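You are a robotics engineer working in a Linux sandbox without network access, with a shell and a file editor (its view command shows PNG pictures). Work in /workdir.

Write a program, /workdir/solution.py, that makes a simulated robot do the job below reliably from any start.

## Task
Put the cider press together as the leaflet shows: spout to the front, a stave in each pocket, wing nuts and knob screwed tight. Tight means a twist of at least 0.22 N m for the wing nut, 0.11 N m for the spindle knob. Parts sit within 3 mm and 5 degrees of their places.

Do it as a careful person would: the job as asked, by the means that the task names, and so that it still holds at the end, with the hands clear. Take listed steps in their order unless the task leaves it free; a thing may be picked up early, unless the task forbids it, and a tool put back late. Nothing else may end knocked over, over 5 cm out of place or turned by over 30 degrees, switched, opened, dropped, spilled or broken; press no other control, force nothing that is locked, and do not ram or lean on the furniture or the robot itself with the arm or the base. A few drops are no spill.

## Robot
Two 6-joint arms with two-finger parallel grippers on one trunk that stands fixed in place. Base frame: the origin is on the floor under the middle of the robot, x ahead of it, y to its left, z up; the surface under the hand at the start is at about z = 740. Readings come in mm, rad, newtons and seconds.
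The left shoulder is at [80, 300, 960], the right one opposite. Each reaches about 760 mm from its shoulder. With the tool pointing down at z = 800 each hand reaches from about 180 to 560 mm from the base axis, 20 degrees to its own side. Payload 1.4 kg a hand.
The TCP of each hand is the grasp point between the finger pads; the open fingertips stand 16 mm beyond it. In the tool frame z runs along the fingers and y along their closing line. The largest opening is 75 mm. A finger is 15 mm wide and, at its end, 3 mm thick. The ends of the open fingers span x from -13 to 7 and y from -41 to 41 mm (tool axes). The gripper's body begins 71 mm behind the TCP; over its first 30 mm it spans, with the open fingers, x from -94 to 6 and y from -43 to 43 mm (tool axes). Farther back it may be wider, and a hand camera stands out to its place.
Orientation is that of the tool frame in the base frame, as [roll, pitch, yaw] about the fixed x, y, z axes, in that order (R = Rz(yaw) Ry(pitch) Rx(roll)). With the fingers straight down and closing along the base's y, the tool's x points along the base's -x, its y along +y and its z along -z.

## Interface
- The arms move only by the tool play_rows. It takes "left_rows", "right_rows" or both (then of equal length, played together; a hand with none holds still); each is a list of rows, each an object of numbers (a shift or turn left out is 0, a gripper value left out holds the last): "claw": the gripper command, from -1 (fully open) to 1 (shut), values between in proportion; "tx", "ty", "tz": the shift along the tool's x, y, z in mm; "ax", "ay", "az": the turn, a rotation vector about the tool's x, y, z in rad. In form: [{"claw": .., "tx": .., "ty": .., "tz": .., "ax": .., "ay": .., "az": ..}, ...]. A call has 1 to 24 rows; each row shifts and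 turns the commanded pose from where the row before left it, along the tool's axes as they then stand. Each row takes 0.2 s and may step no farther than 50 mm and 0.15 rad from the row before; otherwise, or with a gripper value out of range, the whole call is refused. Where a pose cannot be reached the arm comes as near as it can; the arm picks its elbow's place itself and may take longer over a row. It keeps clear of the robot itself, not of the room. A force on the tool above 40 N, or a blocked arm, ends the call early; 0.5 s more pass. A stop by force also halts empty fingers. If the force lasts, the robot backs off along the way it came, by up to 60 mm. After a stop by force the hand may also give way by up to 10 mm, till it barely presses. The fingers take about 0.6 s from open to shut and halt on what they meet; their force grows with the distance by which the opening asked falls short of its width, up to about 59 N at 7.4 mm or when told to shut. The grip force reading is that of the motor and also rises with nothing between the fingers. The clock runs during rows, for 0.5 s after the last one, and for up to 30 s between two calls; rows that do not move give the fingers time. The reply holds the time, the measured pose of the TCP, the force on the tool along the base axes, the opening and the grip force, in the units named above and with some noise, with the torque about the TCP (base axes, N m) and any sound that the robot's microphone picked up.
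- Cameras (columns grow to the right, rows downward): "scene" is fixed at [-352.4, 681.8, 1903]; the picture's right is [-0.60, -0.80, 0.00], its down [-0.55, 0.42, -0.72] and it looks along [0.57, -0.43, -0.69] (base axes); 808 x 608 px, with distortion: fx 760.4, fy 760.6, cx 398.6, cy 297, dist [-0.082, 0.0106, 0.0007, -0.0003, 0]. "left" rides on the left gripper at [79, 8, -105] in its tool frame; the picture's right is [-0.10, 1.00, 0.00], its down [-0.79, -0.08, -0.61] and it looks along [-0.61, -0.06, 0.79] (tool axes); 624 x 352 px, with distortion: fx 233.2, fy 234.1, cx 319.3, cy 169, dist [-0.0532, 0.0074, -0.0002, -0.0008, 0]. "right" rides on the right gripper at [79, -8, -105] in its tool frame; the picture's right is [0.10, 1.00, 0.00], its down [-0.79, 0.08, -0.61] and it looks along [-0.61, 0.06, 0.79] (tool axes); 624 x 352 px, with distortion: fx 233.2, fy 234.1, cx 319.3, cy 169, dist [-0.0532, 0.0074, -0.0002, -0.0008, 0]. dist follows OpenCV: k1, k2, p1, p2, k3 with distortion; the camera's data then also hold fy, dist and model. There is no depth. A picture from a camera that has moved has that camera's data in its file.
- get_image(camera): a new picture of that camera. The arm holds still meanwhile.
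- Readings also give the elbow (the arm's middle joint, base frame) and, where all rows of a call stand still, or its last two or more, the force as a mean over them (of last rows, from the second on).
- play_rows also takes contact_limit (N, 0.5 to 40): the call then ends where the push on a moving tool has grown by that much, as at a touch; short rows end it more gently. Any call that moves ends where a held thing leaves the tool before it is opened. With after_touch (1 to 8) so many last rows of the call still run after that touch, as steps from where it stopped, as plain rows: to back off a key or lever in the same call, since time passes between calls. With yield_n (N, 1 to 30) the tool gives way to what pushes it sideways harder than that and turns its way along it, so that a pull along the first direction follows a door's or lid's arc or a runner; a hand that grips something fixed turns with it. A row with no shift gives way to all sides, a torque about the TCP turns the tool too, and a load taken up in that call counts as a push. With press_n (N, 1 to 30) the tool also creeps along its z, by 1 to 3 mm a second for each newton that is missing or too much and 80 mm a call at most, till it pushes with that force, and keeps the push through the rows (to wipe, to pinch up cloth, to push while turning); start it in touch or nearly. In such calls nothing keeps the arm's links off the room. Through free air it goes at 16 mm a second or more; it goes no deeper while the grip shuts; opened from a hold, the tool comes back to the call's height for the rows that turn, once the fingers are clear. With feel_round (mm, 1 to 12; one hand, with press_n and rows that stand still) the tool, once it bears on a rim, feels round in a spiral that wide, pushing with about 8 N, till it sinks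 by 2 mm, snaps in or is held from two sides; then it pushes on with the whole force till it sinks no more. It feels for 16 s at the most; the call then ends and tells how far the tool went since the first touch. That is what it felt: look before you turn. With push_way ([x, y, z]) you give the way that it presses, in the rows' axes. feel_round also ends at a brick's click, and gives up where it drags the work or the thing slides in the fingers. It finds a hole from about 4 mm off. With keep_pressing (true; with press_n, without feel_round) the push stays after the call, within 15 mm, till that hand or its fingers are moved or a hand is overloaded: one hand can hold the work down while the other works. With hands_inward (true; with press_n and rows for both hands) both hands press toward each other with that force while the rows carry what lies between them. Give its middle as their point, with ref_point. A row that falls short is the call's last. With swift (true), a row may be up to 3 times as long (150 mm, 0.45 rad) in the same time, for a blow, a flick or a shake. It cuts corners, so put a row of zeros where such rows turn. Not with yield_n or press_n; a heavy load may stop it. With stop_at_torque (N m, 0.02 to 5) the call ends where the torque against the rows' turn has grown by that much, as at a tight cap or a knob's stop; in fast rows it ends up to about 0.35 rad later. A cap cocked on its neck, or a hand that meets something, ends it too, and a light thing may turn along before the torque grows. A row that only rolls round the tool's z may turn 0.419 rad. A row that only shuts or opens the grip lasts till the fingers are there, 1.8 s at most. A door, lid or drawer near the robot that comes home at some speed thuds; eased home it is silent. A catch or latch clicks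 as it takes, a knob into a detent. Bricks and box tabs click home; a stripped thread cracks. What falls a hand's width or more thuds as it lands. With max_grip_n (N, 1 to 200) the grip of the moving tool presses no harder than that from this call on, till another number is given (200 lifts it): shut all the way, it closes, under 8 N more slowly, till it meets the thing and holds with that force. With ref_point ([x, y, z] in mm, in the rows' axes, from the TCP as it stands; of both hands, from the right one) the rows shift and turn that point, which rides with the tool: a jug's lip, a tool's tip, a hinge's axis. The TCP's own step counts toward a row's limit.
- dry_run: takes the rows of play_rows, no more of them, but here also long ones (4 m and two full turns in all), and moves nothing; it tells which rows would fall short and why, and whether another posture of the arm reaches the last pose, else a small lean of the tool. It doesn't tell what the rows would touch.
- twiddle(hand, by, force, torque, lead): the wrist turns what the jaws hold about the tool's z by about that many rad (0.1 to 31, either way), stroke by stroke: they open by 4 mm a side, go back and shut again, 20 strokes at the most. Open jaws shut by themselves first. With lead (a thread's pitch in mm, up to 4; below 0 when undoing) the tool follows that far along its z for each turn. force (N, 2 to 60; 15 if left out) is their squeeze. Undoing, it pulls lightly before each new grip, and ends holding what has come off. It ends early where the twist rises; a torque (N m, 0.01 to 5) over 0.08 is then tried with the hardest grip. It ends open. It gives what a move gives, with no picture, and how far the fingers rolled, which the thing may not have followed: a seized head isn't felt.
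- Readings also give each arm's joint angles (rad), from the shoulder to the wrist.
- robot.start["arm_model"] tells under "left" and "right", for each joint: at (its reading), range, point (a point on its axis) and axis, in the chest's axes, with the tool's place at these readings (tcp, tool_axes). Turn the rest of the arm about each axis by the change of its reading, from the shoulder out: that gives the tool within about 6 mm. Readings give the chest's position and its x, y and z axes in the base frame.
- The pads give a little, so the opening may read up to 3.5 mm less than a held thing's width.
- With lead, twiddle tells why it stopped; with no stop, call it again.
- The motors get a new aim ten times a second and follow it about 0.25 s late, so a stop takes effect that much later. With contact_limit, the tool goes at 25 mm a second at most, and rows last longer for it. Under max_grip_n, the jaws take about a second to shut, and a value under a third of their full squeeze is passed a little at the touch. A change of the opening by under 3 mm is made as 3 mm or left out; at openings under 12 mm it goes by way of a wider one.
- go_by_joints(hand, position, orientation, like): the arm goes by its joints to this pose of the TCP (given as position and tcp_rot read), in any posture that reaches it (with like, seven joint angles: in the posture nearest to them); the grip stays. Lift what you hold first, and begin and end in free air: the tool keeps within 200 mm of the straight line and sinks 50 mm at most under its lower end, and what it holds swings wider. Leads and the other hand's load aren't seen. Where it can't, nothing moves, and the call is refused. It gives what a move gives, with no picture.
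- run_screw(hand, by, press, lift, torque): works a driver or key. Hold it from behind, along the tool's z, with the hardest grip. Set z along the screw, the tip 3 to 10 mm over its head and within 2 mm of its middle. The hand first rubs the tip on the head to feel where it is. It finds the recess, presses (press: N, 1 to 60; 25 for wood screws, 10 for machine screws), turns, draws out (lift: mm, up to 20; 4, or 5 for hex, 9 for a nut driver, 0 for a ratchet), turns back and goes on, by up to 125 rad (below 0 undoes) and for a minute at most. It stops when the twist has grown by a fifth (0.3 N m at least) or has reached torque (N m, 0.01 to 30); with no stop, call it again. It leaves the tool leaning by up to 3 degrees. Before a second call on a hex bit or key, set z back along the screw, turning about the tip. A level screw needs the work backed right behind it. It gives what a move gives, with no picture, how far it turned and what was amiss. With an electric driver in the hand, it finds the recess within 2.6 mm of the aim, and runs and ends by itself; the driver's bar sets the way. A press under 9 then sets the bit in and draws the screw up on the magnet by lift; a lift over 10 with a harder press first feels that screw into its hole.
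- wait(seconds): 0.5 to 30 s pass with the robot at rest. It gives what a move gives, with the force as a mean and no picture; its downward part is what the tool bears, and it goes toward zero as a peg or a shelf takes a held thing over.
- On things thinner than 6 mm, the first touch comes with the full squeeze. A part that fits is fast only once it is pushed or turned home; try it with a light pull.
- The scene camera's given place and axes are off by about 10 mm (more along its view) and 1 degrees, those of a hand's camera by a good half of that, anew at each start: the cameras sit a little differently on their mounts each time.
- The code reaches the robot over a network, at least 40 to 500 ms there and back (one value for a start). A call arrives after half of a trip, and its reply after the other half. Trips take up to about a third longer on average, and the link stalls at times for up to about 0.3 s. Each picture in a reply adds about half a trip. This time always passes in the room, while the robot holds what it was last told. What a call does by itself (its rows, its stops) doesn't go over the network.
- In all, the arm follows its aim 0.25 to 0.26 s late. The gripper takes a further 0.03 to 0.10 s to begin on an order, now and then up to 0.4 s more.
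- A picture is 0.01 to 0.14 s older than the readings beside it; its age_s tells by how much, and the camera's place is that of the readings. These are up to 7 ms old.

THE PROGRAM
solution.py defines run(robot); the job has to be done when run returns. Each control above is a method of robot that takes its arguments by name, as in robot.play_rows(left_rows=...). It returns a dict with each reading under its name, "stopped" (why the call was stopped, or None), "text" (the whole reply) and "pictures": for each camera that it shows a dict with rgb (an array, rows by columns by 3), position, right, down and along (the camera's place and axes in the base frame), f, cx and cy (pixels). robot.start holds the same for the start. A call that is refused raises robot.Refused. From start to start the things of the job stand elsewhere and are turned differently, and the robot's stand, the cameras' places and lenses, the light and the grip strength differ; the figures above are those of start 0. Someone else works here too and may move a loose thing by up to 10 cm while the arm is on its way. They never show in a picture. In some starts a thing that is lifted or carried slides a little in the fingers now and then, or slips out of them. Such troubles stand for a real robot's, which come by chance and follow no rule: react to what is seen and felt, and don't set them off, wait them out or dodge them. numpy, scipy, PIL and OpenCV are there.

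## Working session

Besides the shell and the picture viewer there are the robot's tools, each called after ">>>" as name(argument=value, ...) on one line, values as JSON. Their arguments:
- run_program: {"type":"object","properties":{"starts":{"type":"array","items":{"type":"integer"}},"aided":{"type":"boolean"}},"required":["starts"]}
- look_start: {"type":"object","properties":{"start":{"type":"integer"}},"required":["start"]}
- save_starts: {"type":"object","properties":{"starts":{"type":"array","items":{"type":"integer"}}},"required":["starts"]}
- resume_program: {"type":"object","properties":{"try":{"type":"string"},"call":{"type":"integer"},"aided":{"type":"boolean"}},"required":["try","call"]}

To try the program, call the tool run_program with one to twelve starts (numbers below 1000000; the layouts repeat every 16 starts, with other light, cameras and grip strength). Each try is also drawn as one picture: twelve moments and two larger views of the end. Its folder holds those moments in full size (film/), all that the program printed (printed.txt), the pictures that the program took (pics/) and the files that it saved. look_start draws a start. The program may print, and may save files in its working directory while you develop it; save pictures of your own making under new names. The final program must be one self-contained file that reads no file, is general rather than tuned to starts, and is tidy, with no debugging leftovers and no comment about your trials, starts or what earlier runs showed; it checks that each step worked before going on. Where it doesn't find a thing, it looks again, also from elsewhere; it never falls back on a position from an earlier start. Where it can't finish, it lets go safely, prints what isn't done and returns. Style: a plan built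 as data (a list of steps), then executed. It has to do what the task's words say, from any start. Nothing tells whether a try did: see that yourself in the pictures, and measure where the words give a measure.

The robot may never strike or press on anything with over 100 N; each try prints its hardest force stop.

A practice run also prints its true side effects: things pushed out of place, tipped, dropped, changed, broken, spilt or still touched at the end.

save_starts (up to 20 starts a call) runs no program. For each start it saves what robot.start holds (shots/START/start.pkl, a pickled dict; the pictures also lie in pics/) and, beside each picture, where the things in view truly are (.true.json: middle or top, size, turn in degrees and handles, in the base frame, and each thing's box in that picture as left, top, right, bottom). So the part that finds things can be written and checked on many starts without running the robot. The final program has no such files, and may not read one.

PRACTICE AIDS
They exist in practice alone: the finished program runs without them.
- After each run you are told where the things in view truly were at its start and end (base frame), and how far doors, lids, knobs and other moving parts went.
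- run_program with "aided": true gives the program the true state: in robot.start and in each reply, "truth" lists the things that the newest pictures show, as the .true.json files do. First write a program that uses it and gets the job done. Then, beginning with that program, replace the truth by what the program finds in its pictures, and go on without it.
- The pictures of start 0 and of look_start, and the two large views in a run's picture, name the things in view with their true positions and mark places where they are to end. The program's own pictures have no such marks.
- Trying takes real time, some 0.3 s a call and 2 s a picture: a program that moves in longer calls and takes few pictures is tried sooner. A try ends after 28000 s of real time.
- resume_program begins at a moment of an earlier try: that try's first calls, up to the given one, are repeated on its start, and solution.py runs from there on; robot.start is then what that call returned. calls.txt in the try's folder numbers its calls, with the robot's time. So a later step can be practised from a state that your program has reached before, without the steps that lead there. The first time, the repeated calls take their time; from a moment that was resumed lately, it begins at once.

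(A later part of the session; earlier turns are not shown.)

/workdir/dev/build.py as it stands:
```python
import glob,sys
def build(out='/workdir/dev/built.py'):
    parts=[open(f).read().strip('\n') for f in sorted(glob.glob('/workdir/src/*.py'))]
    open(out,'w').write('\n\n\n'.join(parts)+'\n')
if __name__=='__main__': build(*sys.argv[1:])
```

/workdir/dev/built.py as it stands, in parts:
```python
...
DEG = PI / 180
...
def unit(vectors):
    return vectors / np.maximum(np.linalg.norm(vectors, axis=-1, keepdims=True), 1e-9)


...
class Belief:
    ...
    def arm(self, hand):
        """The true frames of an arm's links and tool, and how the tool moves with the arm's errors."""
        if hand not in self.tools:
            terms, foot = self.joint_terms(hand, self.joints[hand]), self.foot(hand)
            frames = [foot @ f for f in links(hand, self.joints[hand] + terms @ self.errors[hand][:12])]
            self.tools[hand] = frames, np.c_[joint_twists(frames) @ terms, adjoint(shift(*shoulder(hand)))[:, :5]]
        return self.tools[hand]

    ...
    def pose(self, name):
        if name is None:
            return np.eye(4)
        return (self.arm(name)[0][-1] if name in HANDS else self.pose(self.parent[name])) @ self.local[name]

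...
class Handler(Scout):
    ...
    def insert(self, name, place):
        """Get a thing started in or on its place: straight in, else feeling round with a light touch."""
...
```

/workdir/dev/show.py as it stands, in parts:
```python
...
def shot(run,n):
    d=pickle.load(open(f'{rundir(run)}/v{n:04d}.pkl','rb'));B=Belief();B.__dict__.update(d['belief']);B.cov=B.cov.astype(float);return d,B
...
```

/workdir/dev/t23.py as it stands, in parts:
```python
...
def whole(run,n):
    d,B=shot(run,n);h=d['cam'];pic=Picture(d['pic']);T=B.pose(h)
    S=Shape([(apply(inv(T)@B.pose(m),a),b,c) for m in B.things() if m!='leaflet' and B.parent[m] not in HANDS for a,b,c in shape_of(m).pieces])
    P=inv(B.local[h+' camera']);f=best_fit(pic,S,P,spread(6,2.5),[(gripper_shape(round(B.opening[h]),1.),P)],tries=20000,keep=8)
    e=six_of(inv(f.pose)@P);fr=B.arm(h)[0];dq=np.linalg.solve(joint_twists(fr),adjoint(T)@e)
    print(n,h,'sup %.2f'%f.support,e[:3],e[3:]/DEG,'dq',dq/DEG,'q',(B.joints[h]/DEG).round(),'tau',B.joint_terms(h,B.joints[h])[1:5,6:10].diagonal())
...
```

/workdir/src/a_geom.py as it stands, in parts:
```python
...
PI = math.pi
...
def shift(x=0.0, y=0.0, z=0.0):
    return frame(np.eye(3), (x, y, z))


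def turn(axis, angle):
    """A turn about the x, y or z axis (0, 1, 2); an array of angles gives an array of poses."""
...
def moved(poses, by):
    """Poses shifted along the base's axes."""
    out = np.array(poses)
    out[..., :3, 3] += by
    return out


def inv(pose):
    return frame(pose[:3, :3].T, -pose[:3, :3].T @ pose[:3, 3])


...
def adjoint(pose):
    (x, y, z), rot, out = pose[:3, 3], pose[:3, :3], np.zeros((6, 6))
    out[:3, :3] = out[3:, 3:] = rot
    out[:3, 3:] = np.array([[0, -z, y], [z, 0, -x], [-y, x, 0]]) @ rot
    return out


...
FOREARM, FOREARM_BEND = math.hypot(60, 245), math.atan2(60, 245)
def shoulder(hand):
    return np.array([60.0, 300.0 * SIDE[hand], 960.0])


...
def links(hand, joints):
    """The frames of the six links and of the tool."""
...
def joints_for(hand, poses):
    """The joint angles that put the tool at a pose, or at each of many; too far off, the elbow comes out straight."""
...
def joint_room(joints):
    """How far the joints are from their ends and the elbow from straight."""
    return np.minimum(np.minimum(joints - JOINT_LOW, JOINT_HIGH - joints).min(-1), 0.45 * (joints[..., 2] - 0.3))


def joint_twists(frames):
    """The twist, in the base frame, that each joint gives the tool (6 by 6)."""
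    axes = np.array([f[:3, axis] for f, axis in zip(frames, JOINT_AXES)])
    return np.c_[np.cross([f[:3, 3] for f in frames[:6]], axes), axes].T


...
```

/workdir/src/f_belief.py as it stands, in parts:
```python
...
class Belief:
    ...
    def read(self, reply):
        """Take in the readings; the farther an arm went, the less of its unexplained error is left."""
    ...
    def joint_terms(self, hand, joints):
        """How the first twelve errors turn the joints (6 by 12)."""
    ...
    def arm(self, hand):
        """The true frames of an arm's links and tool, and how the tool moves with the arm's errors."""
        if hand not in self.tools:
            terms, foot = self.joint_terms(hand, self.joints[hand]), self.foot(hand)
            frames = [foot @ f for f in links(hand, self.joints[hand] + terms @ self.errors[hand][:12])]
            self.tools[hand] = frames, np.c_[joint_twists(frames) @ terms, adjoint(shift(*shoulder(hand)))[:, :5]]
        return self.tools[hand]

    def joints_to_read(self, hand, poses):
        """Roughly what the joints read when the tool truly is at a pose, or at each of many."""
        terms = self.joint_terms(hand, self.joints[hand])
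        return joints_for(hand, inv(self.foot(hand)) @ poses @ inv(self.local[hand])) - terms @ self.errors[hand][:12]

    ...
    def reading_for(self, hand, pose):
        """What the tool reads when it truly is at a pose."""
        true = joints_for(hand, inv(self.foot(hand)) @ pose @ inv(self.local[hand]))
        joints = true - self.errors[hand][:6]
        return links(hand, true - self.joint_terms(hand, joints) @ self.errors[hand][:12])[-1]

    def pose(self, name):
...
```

```bash
cd /workdir; cat src/l_arms.py src/m_steps.py src/n_look.py src/o_handle.py src/q_job.py; cat dev/harness.py
```

```text
# ---------------------------------------------------------------- moving the arms

# How far each joint trails its aim for friction, and how far it gives for each N m.
DEADBAND = np.array([0.05, 0.24, 0.16, 0.08, 0.08, 0.08]) * DEG
SOFTNESS = np.array([0.72, 0.72, 0.72, 5.7, 5.7, 5.7]) * DEG
ROW_MM, ROW_RAD, MOST_ROWS = 32.0, 0.11, 24


class Mishap(Exception):
    """Something went otherwise than planned; a new look and a new try may mend it."""


class Arms:
    """The robot's controls, with the belief kept up to date."""

    def __init__(self, robot):
        self.robot, self.reply, self.belief = robot, robot.start, Belief()
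        self.belief.begin(self.reply, self.reply["pictures"]["scene"])
        self.aim = {hand: tool_read(self.reply, hand) for hand in HANDS}
        self.sag = {hand: np.zeros(6) for hand in HANDS}

    def view(self, camera):
        return View(self.belief, camera, self.robot.get_image(camera=camera)["pictures"][camera])

    def play(self, hand, aims, opening=None, **options):
        """Command the tool through some poses; the answer says whether it got through them."""
        aims = [pose for a, b in zip([self.aim[hand], *aims], aims) for pose in line(a, b, 48, 0.145)]
        rows = [dict(zip(("tx", "ty", "tz", "ax", "ay", "az"), six_of(inv(a) @ b).tolist()))
                for a, b in zip([self.aim[hand], *aims], aims)]
        if opening is not None:
            rows[0]["claw"] = float(np.clip(1 - 2 * opening / FULL_OPENING, -1, 1))
        for k in range(0, len(rows), MOST_ROWS):
            self.reply = self.robot.play_rows(**{hand + "_rows": rows[k:k + MOST_ROWS]}, **options)
            self.belief.read(self.reply)
            if self.reply["stopped"] or "out of reach" in self.reply["text"]:
                self.aim[hand] = tool_read(self.reply, hand)
                return False
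        self.aim[hand] = aims[-1]
        return True

    def drive(self, hand, joints, opening=None, push=None, **options):
        """Take the joints through some readings, leading each by its friction and its load.

        A push (N, in the base's axes) is what the tool would exert if it were held at those readings.  Without one
        the way is taken to be free, and what the arm falls short tells the load's weight.
        """
        belief, frames = self.belief, links(hand, joints)
        weight, centre = belief.load(hand)
        went = np.diff(np.r_[[belief.joints[hand]], joints], axis=0)
        lead = DEADBAND * np.clip(went / (0.15 * DEG), -1, 1) + self.sag[hand]
        lead += SOFTNESS * joint_torques(frames, centre, weight * UP + (0 if push is None else push))
        done = self.play(hand, list(links(hand, joints + lead)[-1]), opening, **options)
        if done and push is None:
            short, per_newton = joints[-1] - belief.joints[hand], SOFTNESS * joint_torques(frames, centre, UP)[-1]
            for name in belief.children(hand):
                more = per_newton @ short / (per_newton @ per_newton + (1.2 * DEG / weight) ** 2)
                belief.weights[kind_of(name)] += more
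                short -= more * per_newton
            self.sag[hand] = np.clip(self.sag[hand] + short - 0.7 * np.clip(short, -0.2 * DEG, 0.2 * DEG), -DEG, DEG)
        return done

    def follow(self, hand, postures, opening=None):
        """Go by the joints through some postures, halting briefly at each."""
        joints = []
        for start, end in zip([self.belief.joints[hand], *postures], postures):
            tools = links(hand, np.linspace(start, end, 9))[-1]
            rows = 8 * np.max([gap(a, b) for a, b in zip(tools, tools[1:])], 0) / (ROW_MM, ROW_RAD)
            part = np.linspace(0, 1, math.ceil(rows.max() * 1.15) + 2)[1:, None]
            joints += list(start + (end - start) * (part - 0.15 * np.sin(2 * PI * part) / (2 * PI)))
        return self.drive(hand, np.array(joints), opening)

    def steer(self, hand, pose, pace=ROW_MM, opening=None, **options):
        """Go straight to where the tool truly is at a pose."""
        tools = line(tool_read(self.reply, hand), self.belief.reading_for(hand, pose), pace, ROW_RAD)
        return self.drive(hand, joints_for(hand, tools), opening, **options)
# ---------------------------------------------------------------- the plan

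# A step puts a thing on another: the seats it may take, the yaws it may have there, how far above its seat it first
# meets what it goes onto or into, how far above the seat it may be let go, and the twist it must take (N m).
Step = collections.namedtuple("Step", "name on seats yaws entry drops torque", defaults=((0,), 0.0))
YOKE_SEAT = 157.6
POCKETS = [turn(2, angle) @ shift(56, 0, 3.2) for angle in POCKET_ANGLES]
POSTS = [shift(0, side * POST_Y, YOKE_SEAT + 43.6) for side in (1, -1)]

PLAN = [
    Step("pan", "base", [shift(z=BASE_TOP)], [0], 179.2),
    *(Step("stave", "pan", POCKETS, ALONG, 17.8, (0, 4, 8)) for _ in POCKETS),
    Step("hoop", "pan", [shift(z=85.8)], ALL_ROUND, 17.4, (8, 11)),
    Step("plate", "pan", [shift(z=21)], ALL_ROUND, 85.2),
    Step("yoke", "base", [shift(z=YOKE_SEAT)], ALONG, 40),
    *(Step("washer", "base", POSTS, ALL_ROUND, 14.5, (5, 7)) for _ in POSTS),
    *(Step("nut", "base", [post @ shift(z=1.9) for post in POSTS], ALL_ROUND, 12.6, (9,), 0.22) for _ in POSTS),
    Step("wheel", "yoke", [shift(z=78.5)], degrees(0, 270, 90), 23.9),
    Step("knob", "yoke", [shift(z=91.5)], ALL_ROUND, 10.9, (8,), 0.11)]
HOVER = 9.0


def seat_places(step, seats):
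    return [Place(step.on, seat @ stand(0, 0, drop, yaw), step.entry - drop + HOVER, drop, 0.8 * (step.torque > 0),
                  (drop - step.drops[0]) / 4, True) for seat in seats for yaw in step.yaws for drop in step.drops]


def pocket_order(belief, stave, step):
    """The order of the pockets that leaves the fingers the most room beside the staves already standing."""
    count, costs = len(step.seats), {}
    standing = [(shape_of(stave), belief.pose(step.on) @ seat) for seat in step.seats]
    for k, (before, after) in itertools.product(range(count), ((1, 1), (1, 0), (0, 1), (0, 0))):
        costs[k, before, after] = costs.get((k, 1, 1), np.inf)
        if costs[k, before, after] > 4:
            empty = {k, k if before else (k - 1) % count, k if after else (k + 1) % count}
            found = Transfers(belief, stave, seat_places(step, step.seats[k:k + 1]), 28,
                              [item for i, item in enumerate(standing) if i not in empty]).search()
            costs[k, before, after] = found.cost if found else 100
    # Each flag says that a pocket is filled after the next one round the ring.
    later = min((flags for flags in itertools.product((0, 1), repeat=count) if 0 < sum(flags) < count),
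                key=lambda flags: sum(costs[k, 1 - flags[k - 1], flags[k]] ** 2 for k in range(count)))
    order = []
    while len(order) < count:
        ready = [k for k in range(count) if k not in order and (later[k - 1] or (k - 1) % count in order)
                 and (not later[k] or (k + 1) % count in order)]
        order.append(max(ready, key=lambda k: standing[k][1][0, 3]))
    return [step.seats[k] for k in order]
# ---------------------------------------------------------------- getting about and looking

SOUGHT = ("leaflet", "pan", "wheel", "base", "rack", "plate", "hoop", "yoke", "cradle", "rest", *NUTS, "knob")
# Postures that leave the scene camera a free view, and poses (of the left hand) that overlook the table.
PARKED = {hand: np.array([85 * SIDE[hand], -15, 125, 65, 0, 0]) * DEG for hand in HANDS}
LOOKOUTS = (((330, 370, 1020), 15, 15), ((340, 250, 1080), -15, 22), ((340, 150, 1010), -35, 12))


def lookout(hand, point, heading, tilt):
    return joints_for(hand, tool_pose(np.multiply(point, (1, SIDE[hand], 1)), heading * SIDE[hand] * DEG, tilt * DEG))


class Scout(Arms):
    """Arms that find their way and look at things."""

    def travel(self, hand, joints, opening=None):
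        """Go to a posture by a free path; the other arm makes way if it must."""
        wide = self.belief.opening[hand] if opening is None else opening
        path = find_path(self.belief, hand, joints, wide)
        if path is None and find_path(self.belief, hand, joints, wide, False) is not None:
            self.retire(OTHER[hand])
            path = find_path(self.belief, hand, joints, wide)
        if path is None:
            raise Mishap(f"the {hand} arm finds no free path")
        if not self.follow(hand, path[1:], opening):
            raise Mishap(f"the {hand} arm was stopped on its way: {self.reply['stopped']}")

    def retire(self, hand):
        path = find_path(self.belief, hand, REST[hand], self.belief.opening[hand])
        if path is not None and length(self.belief.joints[hand] - REST[hand]) > 0.1:
            self.follow(hand, path[1:])

    def make_way(self, hand, tools, opening):
        """Send the other arm to rest if it stands near any of the poses that this hand is to take."""
        room = Room(self.belief, hand)
        room.items = room.items[-1 - len(LIMBS):]
        if room.clearance(np.array(tools), opening, held_points(self.belief, hand)).min() < PATH_ROOM:
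            self.retire(OTHER[hand])

    def look(self, camera, *wanted, most=3):
        view = self.view(camera)
        view.correct(wanted, most=most)
        return view

    def survey(self):
        """Learn the cameras' mounts, the table and where every thing is."""
        for hand in HANDS:
            View(self.belief, hand, self.reply["pictures"][hand]).fit_mount(hand)
        for hand in HANDS:
            self.follow(hand, [np.r_[self.belief.joints[hand][0], REST[hand][1:]], PARKED[hand]])
        scene = self.view("scene")
        scene.find_table()
        self.seek_missing(scene)
        for pose in LOOKOUTS:
            for hand in HANDS:
                self.follow(hand, [lookout(hand, *pose)])
                self.seek_missing(self.look(hand, most=8))
        scene = self.look("scene", most=8)
        self.seek_missing(scene)

    def seek_missing(self, view):
        for name in SOUGHT:
            if name not in self.belief.local:
                view.seek(name)

    def observe(self, hand, points, wanted, keep_off=()):
        """Look at some points with the free hand, from the side of where the working hand sees them."""
        sight = points.mean(0) - self.belief.pose(OTHER[hand] + " camera")[:3, 3]
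        for joints in find_views(self.belief, hand, points, sight, keep_off)[:4]:
            path = () if joints is None else find_path(self.belief, hand, joints, FULL_OPENING)
            if path is not None:
                if len(path):
                    self.follow(hand, path[1:], FULL_OPENING)
                return self.look(hand, *wanted)
        return None
# ---------------------------------------------------------------- taking and putting


def mating_points(name):
    """Where a thing first meets its place."""
    height = {"pan": 12.0, "yoke": 18.0}.get(kind_of(name))
    return np.array([(0, y, height) for y in (-POST_Y, POST_Y)] if height else [(0, 0, 0.0)])


class Handler(Scout):
    """Arms that take things and put them in their places."""

    def fetch(self, name, hand, grip):
        """Take a thing, checking by eye where it lies and by the opening that it is held."""
        belief = self.belief

        def tool(far=0.0):
            pose = belief.pose(name) @ grip.pose
            return moved(pose, far * way_out(pose))

        self.make_way(hand, [tool(), tool(BACK_OFF)], grip.opening)
        self.travel(hand, belief.joints_to_read(hand, tool(BACK_OFF)), grip.opening)
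        for far in (22, 0):
            belief.loosen(name, spread(0.5, 0.5))
            if not self.look(hand, name).fits[name].good:
                raise Mishap(f"the {name} is not where it was")
            self.steer(hand, tool(far), 12)
        for _ in range(2):
            if gap(belief.pose(hand), tool())[0] > 1.5:
                self.steer(hand, tool())
        self.play(hand, [self.aim[hand]], 0)
        if abs(belief.opening[hand] + 1.5 - grip.width) > 3:
            raise Mishap(f"the fingers closed to {belief.opening[hand]} mm on the {name}")
        belief.hang(name, hand)
        self.grips[hand] = grip
        belief.loosen(name, spread((0.7, 3, 0.7), (3, 1.5, 3)), belief.pose(hand) @ shift(*PAD))
        if grip.square:
            into = adjoint(grip.pose @ shift(*PAD))
            belief.pin(name, hand, inv(grip.pose), into @ spread((50, 0.3, 50), (grip.square, 50, grip.square)) @ into.T)
        self.steer(hand, moved(belief.pose(hand), (28 if kind_of(name) == "stave" else 20) * UP), 8)
        self.check_hold(name)

    def check_hold(self, name, *others):
        """See how a thing sits in the fingers."""
        belief, hand = self.belief, self.belief.parent[name]
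        if abs(belief.opening[hand] + 1.5 - self.grips[hand].width) > 3:
            raise Mishap(f"the {name} has left the fingers")
        belief.loosen(name, spread((0.5, 0.05, 0.5), (0.1, 1, 0.1)), belief.pose(hand) @ shift(*PAD))
        view = self.view(hand)
        view.match(name)
        view.correct(others, skip=[name], most=2)
        return view

    def tool_for(self, name, place, height=0.0):
        """The tool's pose with which the held thing is that far above its place."""
        return moved(self.belief.pose(place.parent) @ place.pose @ inv(self.belief.local[name]), height * UP)

    def off(self, name, place):
        """How a thing is off its place, in the axes of that place."""
        return six_of(inv(self.belief.pose(place.parent) @ place.pose) @ self.belief.pose(name))

    def put(self, name, place):
        belief, hand = self.belief, self.belief.parent[name]
        width, heights = self.grips[hand].width, place.rise + np.array([16, 10, 5, 0])
        self.make_way(hand, [self.tool_for(name, place, height) for height in (0, place.rise)], width)
        above = [belief.joints_to_read(hand, self.tool_for(name, place, height)) for height in heights]
        self.travel(hand, next((joints for joints in above if joint_room(joints) > LEAST_ROOM), above[-1]))
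        self.check_hold(name)
        if place.final:
            self.insert(name, place)
        self.steer(hand, self.tool_for(name, place), 14, push=np.zeros(3))
        self.let_go(name, place)

    def doubt(self, name, place):
        """How unsure it is where a thing's holes or foot are beside what they go onto or into."""
        cov = self.belief.relation(name, place.parent)[2]
        intos = [adjoint(shift(*-point))[:2] for point in mating_points(name)]
        return math.sqrt(max(np.linalg.eigvalsh(into @ cov @ into.T)[-1] for into in intos))

    def align(self, name, place, height, careful):
        """Bring a thing to a height above its place, by the hand's own camera and if need be by the other's."""
        belief, hand = self.belief, self.belief.parent[name]
        self.steer(hand, self.tool_for(name, place, height + 3))
        self.check_hold(name, place.parent)
        if careful or self.doubt(name, place) > 0.5:
            around = [(r * math.cos(a), r * math.sin(a), z) for r, z in ((20, 4), (20, -9)) for a in degrees(0, 300, 60)]
            points = apply(belief.pose(name), (mating_points(name)[:, None] + around).reshape(-1, 3))
            low = belief.links_at(hand, belief.joints_to_read(hand, self.tool_for(name, place)))
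            self.observe(OTHER[hand], points, (place.parent, name), arm_shapes(low, FULL_OPENING / 2))
        for _ in range(3):
            self.steer(hand, self.tool_for(name, place, height))
            self.doubt(name, place)
            if length(self.off(name, place)[:2]) < 1.2:
                break

    def insert(self, name, place):
        """Get a thing started in or on its place: straight in, else feeling round with a light touch."""
        belief, hand, entry = self.belief, self.belief.parent[name], place.rise - HOVER
        for attempt in range(4):
            self.align(name, place, entry + 3, attempt > 0)
            self.steer(hand, self.tool_for(name, place, entry - 6), 1.5, push=np.zeros(3))
            for radius in (2.5, 4.5):
                if self.off(name, place)[2] < entry - 3:
                    return
                self.feel_round(name, place, entry - 1, radius)
            if self.off(name, place)[2] < entry - 3:
                return
            self.steer(hand, self.tool_for(name, place, place.rise), push=np.zeros(3))
        raise Mishap(f"the {name} does not go in")

    def feel_round(self, name, place, height, radius):
        """Slide a thing round in a spiral under a light push, and then try it deeper."""
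        belief, hand = self.belief, self.belief.parent[name]
        part = np.linspace(0, 1, 22)
        ways = np.c_[np.cos(part * 6 * PI), np.sin(part * 6 * PI), 0 * part] * (0.2 + 0.8 * part[:, None]) * radius
        middle = belief.reading_for(hand, self.tool_for(name, place, height))
        tools = [moved(middle, way) for way in (*ways, 0 * UP, -4 * UP)]
        self.drive(hand, joints_for(hand, np.array(tools)), push=-0.8 * UP)

    def let_go(self, name, place):
        belief, hand = self.belief, self.belief.parent[name]
        grip = self.grips.pop(hand)
        if not place.drop:
            self.steer(hand, self.tool_for(name, place, -1), push=-belief.load(hand)[0] * UP)
            self.off(name, place)
        belief.hang(name, place.parent)
        self.steer(hand, belief.pose(hand), opening=grip.opening, push=np.zeros(3))
        belief.local[name] = shift(z=-place.drop) @ belief.local[name]
        belief.loosen(name, spread(1.5, 2))
        tool = belief.pose(hand)
        self.steer(hand, moved(tool, BACK_OFF * way_out(tool)), 15)
        self.look(hand, name)
# ---------------------------------------------------------------- the job


class Job(Handler):
    def __init__(self, robot):
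        super().__init__(robot)
        self.grips, self.seated, self.seats = {}, [], {}

    def bring(self, name, goals):
        """Take a thing to one of some places, by way of the table if one grip will not do."""
        for _ in range(10):
            held = self.grips.get(self.belief.parent[name])
            rise = 28 if kind_of(name) == "stave" else 20
            transfer = Transfers(self.belief, name, goals, rise, held=held).search()
            if transfer is None or transfer.cost > 14:
                transfer = Transfers(self.belief, name, goals, rise, held=held).search(
                    table_places(self.belief, name)) or transfer
            if transfer is None:
                raise Mishap(f"no grip takes the {name} to its place")
            if not held:
                self.fetch(name, transfer.hand, transfer.grip)
                continue
            self.put(name, transfer.place)
            if any(transfer.place is goal for goal in goals):
                return transfer.place
        raise Mishap(f"the {name} does not get to its place")

    def do(self, step):
        belief = self.belief
        seats = self.seats.setdefault(step.name, list(step.seats))
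        name = min((n for n in belief.things() if kind_of(n) == step.name and n not in self.seated),
                   key=lambda n: belief.pose(n)[0, 3])
        if step.name == "stave" and len(seats) == len(step.seats):
            seats[:] = pocket_order(belief, name, step)
        place = self.bring(name, seat_places(step, seats[:1] if step.name == "stave" else seats))
        seats.pop(int(np.argmin([length(seat[:3, 3] - place.pose[:3, 3]) for seat in seats])))
        self.seated.append(name)
"""Development harness: logs calls, saves checkpoints, resumes."""
import sys,os,glob,pickle,time,json,traceback,functools
sys.path.insert(0,'/workdir/dev')
import built as S
from built import *
np.set_printoptions(precision=1,suppress=True,linewidth=190)
cv2.setNumThreads(1)
class Spy:
    def __init__(s,robot,n=0):
        s.robot,s.start,s.n,s.Refused=robot,robot.start,n,robot.Refused;s.f=open('log.txt','w');s.t=time.time();s.job=None;s.pic=0
    def say(s,*a): print('%d|%.0fs'%(s.n,time.time()-s.t),*a,file=s.f,flush=True)
    def __getattr__(s,name):
        def call(**k):
            r=getattr(s.robot,name)(**k);s.n+=1
            if name=='get_image':
                s.last=(k['camera'],r['pictures'][k['camera']],r.get('truth'))
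            else:
                hs=[h for h in HANDS if h+'_rows' in k or k.get('hand')==h] or HANDS
                rows=k.get(hs[0]+'_rows',[]);extra={a:(np.round(b,2).tolist() if isinstance(b,(list,float)) else b) for a,b in k.items() if 'rows' not in a}
                notes=[l for l in r['text'].split('\n') if not l.startswith(('time_s','left','right','chest'))]
                s.say('   ',name[:4],len(rows),extra or '',*[f"{h[0]} {np.array(r[h+'_position'])} F{np.array(r[h+'_wrist_force'])} T{r[h+'_ft_torque']} w{r[h+'_grip_width']}" for h in hs],*notes)
            return r
        return call
def wrap_all(spy):
    def wrap(cls,name,before=None,after=None):
        f=getattr(cls,name);f=getattr(f,'orig',f)
        def g(self,*a,**k):
            if before:before(self,*a,**k)
            r=f(self,*a,**k)
            if after:after(self,r,*a,**k)
            return r
        g.orig=f;setattr(cls,name,g)
    def viewed(j,v,cam):
        b=dict(j.belief.__dict__);b['cov']=b['cov'].astype('f4');v.n=spy.n
        pickle.dump(dict(cam=cam,pic={k:x for k,x in spy.last[1].items()},belief=b,truth=spy.last[2]),open(f'v{spy.n:04d}.pkl','wb'))
    wrap(Arms,'view',after=viewed)
    def matched(v,r,name,*a,**k):
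        f=v.fits[name];spy.say('      ',v.camera[0].upper(),name,'ok' if r else 'NO','sup %.2f seen %d sur %.0f'%(f.support,f.seen,getattr(f,'surprise',-1)),*((f.offset[:3],f.offset[3:]/DEG) if hasattr(f,'offset') else ()))
        if hasattr(v,'n'):pickle.dump((v.belief.shapes(v.camera).keys().__len__(),{n:p for n,(s,p) in v.belief.shapes(v.camera).items()}),open(f'p{v.n:04d}.pkl','wb'))
    wrap(View,'match',after=matched)
    wrap(View,'seek',after=lambda v,r,name,*a,**k:spy.say('      seek',name,r))
    def offed(j,r,name,place): spy.say('     off',name,r[:3],r[3:]/DEG)
    wrap(Handler,'off',after=offed)
    wrap(Handler,'doubt',after=lambda j,r,*a:spy.say('     doubt %.2f'%r,'weight %.2f'%j.belief.weights[kind_of(a[0])]))
    ti=lambda T:round(math.degrees(math.acos(min(1,-T[2,2]))))
    wrap(Handler,'fetch',before=lambda j,n,h,g:spy.say('FETCH',n,h,'w',g.width,'tilt',ti(j.belief.pose(n)@g.pose),'at',j.belief.pose(n)[:3,3]))
    wrap(Handler,'put',before=lambda j,n,p:spy.say('PUT',n,p.parent,p.pose[:3,3],'yaw %.0f'%(yaw_of(p.pose)/DEG),'tilt',ti(j.tool_for(n,p)),'drop',p.drop),after=lambda j,r,n,p:j.off(n,p))
    wrap(Scout,'travel',before=lambda j,h,*a:spy.say('  travel',h))
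    wrap(Mishap,'__init__',before=lambda e,*a:spy.say('MISHAP',*a))
def save(job,spy,k,tag=''):
    d={a:b for a,b in job.__dict__.items() if a!='robot'};d['reply']={a:b for a,b in d['reply'].items() if a!='pictures'}
    pickle.dump((spy.n,k,d),open('c%04d.pkl'%spy.n,'wb'));spy.say('CHECKPOINT',k,tag)
    with open('/workdir/dev/checkpoints.txt','a') as f:f.write(json.dumps([os.getcwd()+'/c%04d.pkl'%spy.n,d['reply']['left_position'],d['reply']['right_position']])+'\n')
def begin(robot):
    """The job and the number of the next step; resumes where a checkpoint has the same readings."""
    spy=Spy(robot);wrap_all(spy)
    if robot.start.get('time_s',0)==0 and 'scene' in robot.start.get('pictures',{}) and 'left_position' in robot.start:
        job=Job(spy);job.survey();job.robot.wait(seconds=0.5);save(job,spy,0);return job,spy,0
    r=robot.start;here=np.r_[r['left_position'],r['right_position']]
    C=[json.loads(l) for l in open('/workdir/dev/checkpoints.txt')][::-1]
    path=min(C,key=lambda c:round(np.abs(np.r_[c[1],c[2]]-here).max()))
    n,k,d=pickle.load(open(path[0],'rb'));print('resumed',path[0],'step',k,'off %.1f'%np.abs(np.r_[path[1],path[2]]-here).max())
    job=Job.__new__(Job);job.__dict__.update(d);job.robot=spy;spy.n=n;job.reply=r;job.belief.__dict__.setdefault('weights',dict(WEIGHTS));job.belief.read(r);return job,spy,k
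def steps(robot,last=99,count=99):
    job,spy,k0=begin(robot)
    for k in range(k0,min(last+1,len(PLAN),k0+count)):
        t=time.time();n=spy.n
        try: job.do(PLAN[k])
        except Mishap as e: print('step',k,'MISHAP',e);break
        job.robot.wait(seconds=0.5);save(job,spy,k+1);print('step',k,PLAN[k].name,'done: call',spy.n,'(%d calls, %.0f s)'%(spy.n-n,time.time()-t))
    return job,spy
```

```bash
cd /workdir; cat dev/t23.py; cat dev/show.py; cat dev/lg.sh
```

```text
import sys;sys.path.insert(0,'dev')
from show import *
np.set_printoptions(precision=2,suppress=True,linewidth=190)
def whole(run,n):
    d,B=shot(run,n);h=d['cam'];pic=Picture(d['pic']);T=B.pose(h)
    S=Shape([(apply(inv(T)@B.pose(m),a),b,c) for m in B.things() if m!='leaflet' and B.parent[m] not in HANDS for a,b,c in shape_of(m).pieces])
    P=inv(B.local[h+' camera']);f=best_fit(pic,S,P,spread(6,2.5),[(gripper_shape(round(B.opening[h]),1.),P)],tries=20000,keep=8)
    e=six_of(inv(f.pose)@P);fr=B.arm(h)[0];dq=np.linalg.solve(joint_twists(fr),adjoint(T)@e)
    print(n,h,'sup %.2f'%f.support,e[:3],e[3:]/DEG,'dq',dq/DEG,'q',(B.joints[h]/DEG).round(),'tau',B.joint_terms(h,B.joints[h])[1:5,6:10].diagonal())
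if __name__=='__main__':
    for n in sys.argv[2:]:whole(sys.argv[1],int(n))
"""python dev/show.py RUN call call ... : pictures with the belief after each was used."""
import sys;sys.path.insert(0,'/workdir/dev')
from built import *
import pickle,glob,os
exec(open('/workdir/dev/viz.py').read())
def rundir(r): return sorted(glob.glob(f'/workdir/runs/{r}*'))[0]
def shot(run,n):
    d=pickle.load(open(f'{rundir(run)}/v{n:04d}.pkl','rb'));B=Belief();B.__dict__.update(d['belief']);B.cov=B.cov.astype(float);return d,B
if __name__=='__main__':
    run=sys.argv[1];ims=[];labs=[];k=float(os.environ.get('K',1.5));crop=eval(os.environ.get('CROP','None'))
    for a in sys.argv[2:]:
        n=int(a.rstrip('r'));d,B=shot(run,n);sh=B.shapes(d['cam']+' camera');pic=Picture(d['pic'])
        if os.path.exists(f'{rundir(run)}/p{n:04d}.pkl') and not os.environ.get('PRIOR'):
            P=pickle.load(open(f'{rundir(run)}/p{n:04d}.pkl','rb'))[1];sh={m:(sh[m][0] if m in sh else shape_of(m),p) for m,p in P.items()}
        ims.append(draw({} if a.endswith('r') else sh,pic,d['cam']!='scene',k if d['cam']!='scene' or crop else k*.58,crop,r=4));labs.append(f"{n} {d['cam']}")
    sheet(ims,int(os.environ.get('COLS',2 if len(ims)>1 else 1)),'/workdir/view/a.png',1,labs)
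#!/bin/bash
# lg.sh RUN FROM TO [all]: the log between two calls
f=$(ls -d /workdir/runs/$1*|head -1)/log.txt
awk -F'|' -v a=$2 -v b=$3 '$1>=a && $1<=b' $f | grep -v "seen 0 " | sed 's/|[0-9]*s */ /; s/  */ /g; s/\[ /[/g; s/ \]/]/g' | cut -c1-${W:-200}
```

```bash
cd /workdir; python dev/build.py; python dev/t23.py 020 100 103 105 107 109 111 113 115 117 119; cat runs/020_start0/printed.txt | head -30; ls start0/pics view
```

```text
100 left sup 0.69 [ 3.58 -3.73  0.99] [0.01 0.04 0.16] dq [  0.04 -16.25  33.34 -17.04  -0.02   0.22] q [-30.  64.  18.  82.  23.  55.] tau [12.53  5.02  0.39 -0.18]
103 left sup 0.72 [ 4.07 -4.48  1.02] [-0.12  0.03  0.06] dq [  0.03 -60.79 124.42 -63.71  -0.08   0.06] q [-30.  65.  16.  83.  23.  55.] tau [12.57  4.96  0.37 -0.18]
105 left sup 0.72 [-1.54  2.   -2.12] [-0.61 -0.27  0.28] dq [ 0.03 -0.37  0.19 -0.52 -0.09  0.06] q [-30.  52.  43.  65.  23.  55.] tau [12.06  5.46  0.48 -0.17]
107 left sup 0.72 [ 0.17  0.08 -0.46] [-0.2   0.01  0.06] dq [ 0.   -0.51  0.91 -0.58 -0.12 -0.01] q [-31.  56.  34.  69.  23.  55.] tau [12.3   5.38  0.5  -0.17]
109 left sup 0.73 [ 2.13 -0.48  0.66] [-0.05  0.06  0.11] dq [ 0.1  -1.48  3.24 -1.73 -0.05  0.21] q [-31.  59.  28.  72.  23.  55.] tau [12.51  5.29  0.49 -0.17]
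111 left sup 0.72 [ 2.35 -1.84 -1.18] [-0.26 -0.03  0.03] dq [ 0.11 -5.41 10.8  -5.59 -0.08  0.05] q [-31.  61.  23.  75.  23.  55.] tau [12.58  5.22  0.51 -0.17]
113 left sup 0.72 [ 3.42 -3.04 -0.35] [-0.15  0.04  0.07] dq [ 0.1  -9.03 18.39 -9.43 -0.08  0.13] q [-31.  63.  21.  76.  23.  55.] tau [12.63  5.19  0.5  -0.17]
115 left sup 0.72 [ 1.33 -2.05 -2.83] [-0.89 -0.45  0.42] dq [  0.08 -20.46  41.01 -21.58  -0.09   0.1 ] q [-30.  65.  18.  78.  23.  55.] tau [12.7   5.13  0.47 -0.17]
117 left sup 0.72 [ 1.99 -0.56  0.44] [-0.25 -0.    0.12] dq [ 0.08 -2.73  5.7  -3.17 -0.12  0.12] q [-30.  61.  26.  74.  23.  55.] tau [12.57  5.25  0.47 -0.17]
119 left sup 0.72 [1.4  0.   0.19] [-0.03  0.08 -0.04] dq [ 0.09 -0.35  0.85 -0.44 -0.05  0.06] q [-30.  56.  34.  69.  23.  55.] tau [12.31  5.38  0.5  -0.17]
resumed /workdir/runs/019_start0/c0099.pkl step 3 off 8.3
100 [-30.5  63.7  18.2  81.8  23.5  54.7] [ 30.5  63.6  18.4  81.7  66.6 -54.7] [-30.2  61.6  21.4  81.5  23.7  55.1] [ 0.1 -0.8  1.   0.1  0.1  0.2] [-1.7, 1.5, -1.2] [280.9, 170.0, 1077.1]
103 [-30.4  65.3  15.6  83.4  23.5  54.7] [ 30.4  65.4  15.2  83.6  66.5 -54.7] [-30.2  61.6  21.4  81.5  23.7  55.1] [ 0.1 -0.8  1.   0.1  0.1  0.2] [1.0, -1.3, -1.9] [283.9, 167.9, 1070.1]
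105 [-30.5  52.   42.7  65.3  23.4  54.6] [ 30.5  51.9  42.8  65.3  66.6 -54.6] [-30.4  50.3  45.2  63.6  23.5  54.7] [ 0. -1.  1. -1.  0.  0.] [9.1, -4.6, 2.5] [256.0, 184.0, 1123.0]
107 [-30.5  55.7  34.4  69.2  23.4  54.8] [ 30.5  55.4  35.1  68.7  66.6 -54.7] [-30.4  55.3  35.8  68.3  23.5  54.7] [ 0.  -0.5  1.  -0.8  0.  -0. ] [-4.0, 2.9, -2.6] [264.1, 179.1, 1109.8]
109 [-30.7  59.4  27.7  72.5  23.3  54.6] [ 30.7  59.5  27.5  72.6  66.6 -54.7] [-30.4  58.3  29.8  71.3  23.5  54.7] [ 0.2 -1.   1.  -1.   0.   0. ] [6.7, -2.2, 0.0] [273.1, 174.0, 1093.9]
111 [-30.6  61.5  22.9  74.7  23.4  54.7] [ 30.6  61.   23.8  74.2  66.6 -54.7] [-30.3  60.3  25.8  73.3  23.5  54.7] [ 0.1 -1.   1.  -1.   0.  -0. ] [-6.4, 4.8, -1.6] [275.9, 172.1, 1088.2]
113 [-30.5  62.7  20.9  75.7  23.4  54.7] [ 30.5  62.5  21.4  75.5  66.6 -54.7] [-30.4  62.3  21.8  75.3  23.5  54.7] [ 0.  -0.5  0.9 -0.4  0.   0. ] [-3.8, 3.0, -0.1] [279.1, 171.0, 1082.0]
115 [-30.4  64.5  18.3  77.7  23.4  54.7] [ 30.5  65.8  15.7  79.1  66.6 -54.7] [-30.4  63.8  18.8  76.8  23.5  54.7] [ 0.  -0.8  0.6 -0.8  0.   0. ] [-1.1, 1.1, 1.6] [285.0, 167.9, 1067.9]
117 [-30.4  60.8  25.7  74.   23.5  54.7] [ 30.5  60.9  25.7  74.   66.6 -54.7] [-30.4  59.8  26.2  73.1  23.5  54.7] [ 0.  -0.6  0.1 -0.7  0.   0. ] [7.3, -3.5, 0.7] [276.1, 173.1, 1089.1]
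119 [-30.5  55.8  34.   69.4  23.5  54.8] [ 30.4  55.7  34.3  69.2  66.5 -54.8] [-30.4  54.8  36.2  68.1  23.5  54.7] [ 0.  -0.6  1.  -1.   0.  -0. ] [7.9, -4.4, 1.4] [265.1, 178.8, 1108.9]
start0/pics:
000_left.json
000_left.png
000_right.json
000_right.png
000_scene.json
000_scene.png

view:
a.png
b.png
```

View /workdir/start0/pics/000_scene.png

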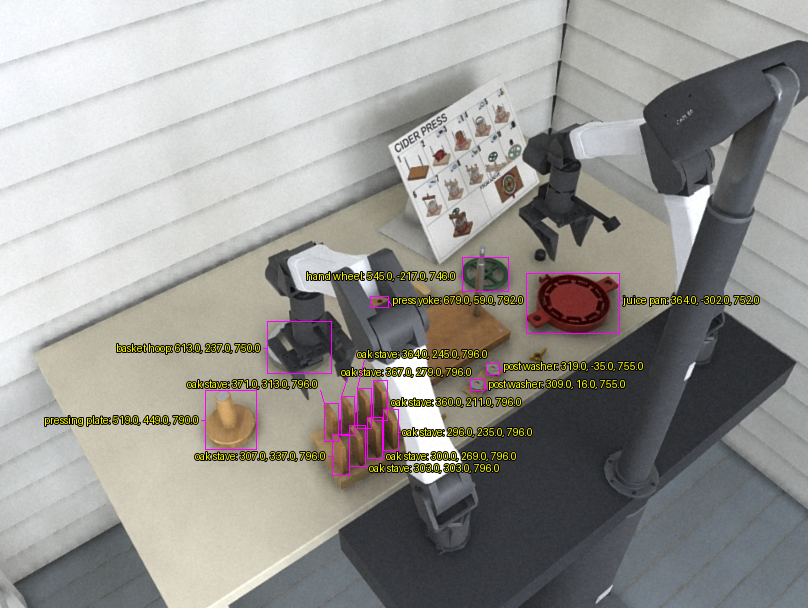

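```bash
cd /workdir; cat > dev/t24.py <<'E'
import sys;sys.path.insert(0,'dev')
from show import *
np.set_printoptions(precision=2,suppress=True,linewidth=190)
d,B=shot('020',103);h='left'
print(B.errors[h][:6]/DEG,B.errors[h][6:12]/DEG,B.errors[h][12:15],B.errors[h][15:]/DEG)
print(np.sqrt(np.diag(B.cov)[B.slots[h+' errors']])[[0,1,2,3,4,5]]/DEG,np.sqrt(np.diag(B.cov)[B.slots[h+' errors']])[12:15])
fr=B.arm(h)[0];rad=unit(fr[3][:3,3]-fr[1][:3,3]);print(rad,rad@B.errors[h][12:15], B.pose(h)[:3,:3]@np.array([4.07,-4.48,1.02]))
h='right';print(B.errors[h][:6]/DEG,B.errors[h][6:12]/DEG,B.errors[h][12:15],B.errors[h][15:]/DEG)
E
python dev/t24.py; python dev/t23.py 019 98 96 94 92 90; ls runs/019_start0/v0*.pkl | head -70 | xargs -n1 basename | tr '\n' ' '
```

```text
[-0.25  0.09 -0.34  2.25 -1.65  2.28] [ 0.04 -0.03  0.47  0.38 -0.1  -0.04] [ 4.63 -5.43 -4.66] [ 0.1  -0.53]
[0.27 0.26 0.38 0.19 0.13 0.18] [2.39 2.44 0.84]
[ 0.78 -0.47  0.4 ] 4.303893252939422 [-4.45  3.28 -2.67]
[ 0.54  0.39  0.22 -2.57  0.54  1.78] [ 0.04  0.02  0.25  0.44 -0.07 -0.07] [-8.85 -3.21  0.44] [-0.11 -1.04]
98 left sup 0.69 [ 8.45 -7.19  6.6 ] [ 1.37  0.94 -0.57] dq [  0.04 -10.69  23.54 -11.05  -0.03   0.13] q [-30.  62.  19.  82.  23.  55.] tau [12.44  5.02  0.41 -0.18]
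v0075.pkl v0077.pkl v0081.pkl v0084.pkl v0086.pkl v0088.pkl v0098.pkl v0101.pkl v0103.pkl v0107.pkl v0111.pkl v0113.pkl v0115.pkl v0123.pkl v0127.pkl v0129.pkl v0135.pkl v0138.pkl v0140.pkl v0142.pkl v0150.pkl v0153.pkl v0155.pkl v0159.pkl v0163.pkl v0165.pkl v0167.pkl v0174.pkl v0178.pkl v0180.pkl v0184.pkl v0186.pkl v0188.pkl v0189.pkl v0196.pkl v0199.pkl v0201.pkl v0206.pkl Traceback (most recent call last):
  File "/workdir/dev/t23.py", line 11, in <module>
    for n in sys.argv[2:]:whole(sys.argv[1],int(n))
                          ~~~~~^^^^^^^^^^^^^^^^^^^^
  File "/workdir/dev/t23.py", line 5, in whole
    d,B=shot(run,n);h=d['cam'];pic=Picture(d['pic']);T=B.pose(h)
        ~~~~^^^^^^^
  File "/workdir/dev/show.py", line 8, in shot
    d=pickle.load(open(f'{rundir(run)}/v{n:04d}.pkl','rb'));B=Belief();B.__dict__.update(d['belief']);B.cov=B.cov.astype(float);return d,B
                  ~~~~^^^^^^^^^^^^^^^^^^^^^^^^^^^^^^^^^^^^
FileNotFoundError: [Errno 2] No such file or directory: '/workdir/runs/019_start0/v0096.pkl'
```

```bash
cd /workdir; python - <<'E'
import re
def sub(f,a,b):
    s=open(f).read();assert s.count(a)==1,(f,a,s.count(a));open(f,'w').write(s.replace(a,b))
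sub('src/a_geom.py','0.45 * (joints[..., 2] - 0.3))','0.45 * (joints[..., 2] - 0.37))')
sub('src/a_geom.py','''def joint_twists(frames):''','''def lengthwise(joints):
    """The part of a shift (3 by 3) that an arm cannot take up because it is nearly straight."""
    bend = joints[2] - FOREARM_BEND
    along = (turn(2, joints[0]) @ turn(1, joints[1] + bend / 2))[:3, 2]
    return np.outer(along, along) / (1 + (bend / 0.17) ** 2)


def joint_twists(frames):''')
sub('src/f_belief.py','''            terms, foot = self.joint_terms(hand, self.joints[hand]), self.foot(hand)
            frames = [foot @ f for f in links(hand, self.joints[hand] + terms @ self.errors[hand][:12])]
            self.tools[hand] = frames, np.c_[joint_twists(frames) @ terms, adjoint(shift(*shoulder(hand)))[:, :5]]
''','''            joints, errors = self.joints[hand], self.errors[hand]
            terms, lost = self.joint_terms(hand, joints), lengthwise(joints)
            foot = moved(self.foot(hand), -lost @ errors[12:15])
            frames = [foot @ f for f in links(hand, joints + terms @ errors[:12])]
            slopes = np.c_[joint_twists(frames) @ terms, adjoint(shift(*shoulder(hand)))[:, :5]]
            slopes[:3, 12:15] -= lost
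            self.tools[hand] = frames, slopes
''')
sub('src/f_belief.py','''        true = joints_for(hand, inv(self.foot(hand)) @ pose @ inv(self.local[hand]))
        joints = true - self.errors[hand][:6]
        return links(hand, true - self.joint_terms(hand, joints) @ self.errors[hand][:12])[-1]
''','''        errors, joints = self.errors[hand], self.joints_to_read(hand, pose)
        for _ in range(3):
            foot = moved(self.foot(hand), -lengthwise(np.maximum(joints, (-PI, -PI, 0.45, 0, 0, 0))) @ errors[12:15])
            joints = joints_for(hand, inv(foot) @ pose @ inv(self.local[hand])) - self.joint_terms(hand, joints) @ errors[:12]
        return links(hand, joints)[-1]
''')
E
python dev/build.py; cat > dev/t25.py <<'E'
import sys;sys.path.insert(0,'dev')
from t23 import *
import show
old=show.shot
def shot2(run,n):
    d,B=old(run,n);B.tools={};return d,B
import t23;t23.shot=shot2
for n in (100,103,107,109,111,113,117,119):whole('020',n)
E
python dev/t25.py; cat dev/viz.py | head -60
```

```text
100 left sup 0.69 [ 1.54 -0.9   0.43] [0.02 0.03 0.16] dq [ 0.05 -5.08 10.49 -5.35 -0.    0.23] q [-30.  64.  18.  82.  23.  55.] tau [12.53  5.02  0.39 -0.18]
103 left sup 0.72 [ 1.67 -1.17  0.33] [-0.11  0.03  0.06] dq [  0.04 -21.61  44.25 -22.71  -0.07   0.07] q [-30.  65.  16.  83.  23.  55.] tau [12.57  4.96  0.37 -0.18]
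107 left sup 0.72 [-0.23  0.7  -0.54] [-0.21  0.    0.05] dq [ 0.01 -0.07  0.01 -0.13 -0.11 -0.01] q [-31.  56.  34.  69.  23.  55.] tau [12.3   5.38  0.5  -0.17]
109 left sup 0.73 [1.31 0.66 0.52] [-0.05  0.07  0.11] dq [ 0.1  -0.19  0.6  -0.39 -0.06  0.2 ] q [-31.  59.  28.  72.  23.  55.] tau [12.51  5.29  0.49 -0.17]
111 left sup 0.72 [ 1.07  0.02 -1.38] [-0.26 -0.03  0.02] dq [ 0.12 -2.19  4.19 -2.22 -0.08  0.05] q [-31.  61.  23.  75.  23.  55.] tau [12.58  5.22  0.51 -0.17]
113 left sup 0.72 [ 1.85 -0.76 -0.6 ] [-0.15  0.04  0.07] dq [ 0.1  -3.89  7.85 -4.04 -0.08  0.13] q [-31.  63.  21.  76.  23.  55.] tau [12.63  5.19  0.5  -0.17]
117 left sup 0.72 [1.03 0.85 0.26] [-0.26 -0.01  0.12] dq [ 0.08 -0.9   1.95 -1.25 -0.11  0.11] q [-30.  61.  26.  74.  23.  55.] tau [12.57  5.25  0.47 -0.17]
119 left sup 0.72 [0.94 0.66 0.11] [-0.03  0.08 -0.04] dq [ 0.09  0.15 -0.2   0.1  -0.05  0.06] q [-30.  56.  34.  69.  23.  55.] tau [12.31  5.38  0.5  -0.17]
import sys;sys.path.insert(0,'/workdir/dev')
from zoom import zoom
from sheet import sheet
def overlay(pic,items,k=2,crop=None,flip=True,gamma=.8,r=6):
    x0,y0,x1,y1=crop or (0,0,*pic.size)
    im=zoom(pic.rgb,x0,y0,x1,y1,k,gamma,0,1.15)
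    for px,col in items:
        for j,u in enumerate(px): cv2.circle(im,tuple(np.clip((((u-[x0,y0]+.5)*k-.5)*8).round(),-1e5,1e5).astype(int)),r,col if isinstance(col,tuple) else ((0,255,0) if col[j] else (255,0,255)),-1,cv2.LINE_AA,3)
    return np.ascontiguousarray(im[::-1,::-1]) if flip else im
def draw(shapes,pic,flip=True,k=1,crop=None,robot=False,r=5):
    it=[]
    for n,(S,P) in shapes.items():
        thing=isinstance(n,str) and kind_of(n) in SHAPES
        if thing or robot:
            ct=Contour(pic,S,P,[v for m,v in shapes.items() if m!=n],3 if k<2.5 else 1.5);it.append((ct.pixels(P),(0,255,0) if thing else (255,128,0)))
    return overlay(pic,it,k,crop,flip,r=r)
def why(B,n,goals,rise=20,more=(),top=3):
    T=Transfers(B,n,goals,rise,more);T.places=T.places[:1]+T.goals;C=T.rough_costs(T.places);G=len(T.grips)
    print(n,'grips',G,'reach start',np.isfinite(C[0]).reshape(2,-1).sum(1),'goal',np.isfinite(C[1:]).any(0).reshape(2,-1).sum(1),'both',(np.isfinite(C[0])&np.isfinite(C[1:]).any(0)).reshape(2,-1).sum(1))
    for lab,rows in (('start',[0]),('goal',range(1,len(C)))):
        e=np.array([(r,c) for r in rows for c in np.flatnonzero(np.isfinite(C[r]))])
        if not len(e):continue
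        e=e[np.random.default_rng(0).permutation(len(e))[:900]];cl=np.concatenate([T.clearances(*x.T) for x in np.array_split(e,10) if len(x)])
        tilts=sorted({round(math.degrees(math.acos(min(1,-(B.pose(T.places[r].parent)@T.places[r].pose@T.grips[c%G].pose)[2,2]))))*(1 if c<G else -1) for (r,c),x in zip(e,cl) if x>0})
        print(' ',lab,'ok',(cl>0).sum(),'of',len(cl),'tilts',tilts[:2],tilts[-2:])
        for k in np.argsort(-cl)[:top if not tilts else 1]:
            r,c=e[k];g=T.grips[c%G];room=T.rooms[c//G];poses,shut,wide=T.stations(as_array([T.places[r]]),g.pose[None]);res=[]
            for nm,tools,o in (('shut',shut,g.width),('wide',wide,g.opening)):
                for j,tool in enumerate(tools):
                    pts,need=hand_points(o);pts=np.r_[pts,LIMBS[5].cloud(13)-WRIST_TO_TCP];need=np.r_[need,np.full(len(pts)-len(need),4)];W=apply(tool[0],pts);d=room.distances(W)-need;i=d.argmin();res.append((round(d[i],1),nm,j,pts[i].round().tolist(),(W[i]-B.pose('base')[:3,3]).round().tolist()))
            print('    %.1f'%cl[k],HANDS[c//G],'w',g.width,'toolz',shut[0][0][:3,2].round(2),'drop',T.places[r].drop,min(res))
```

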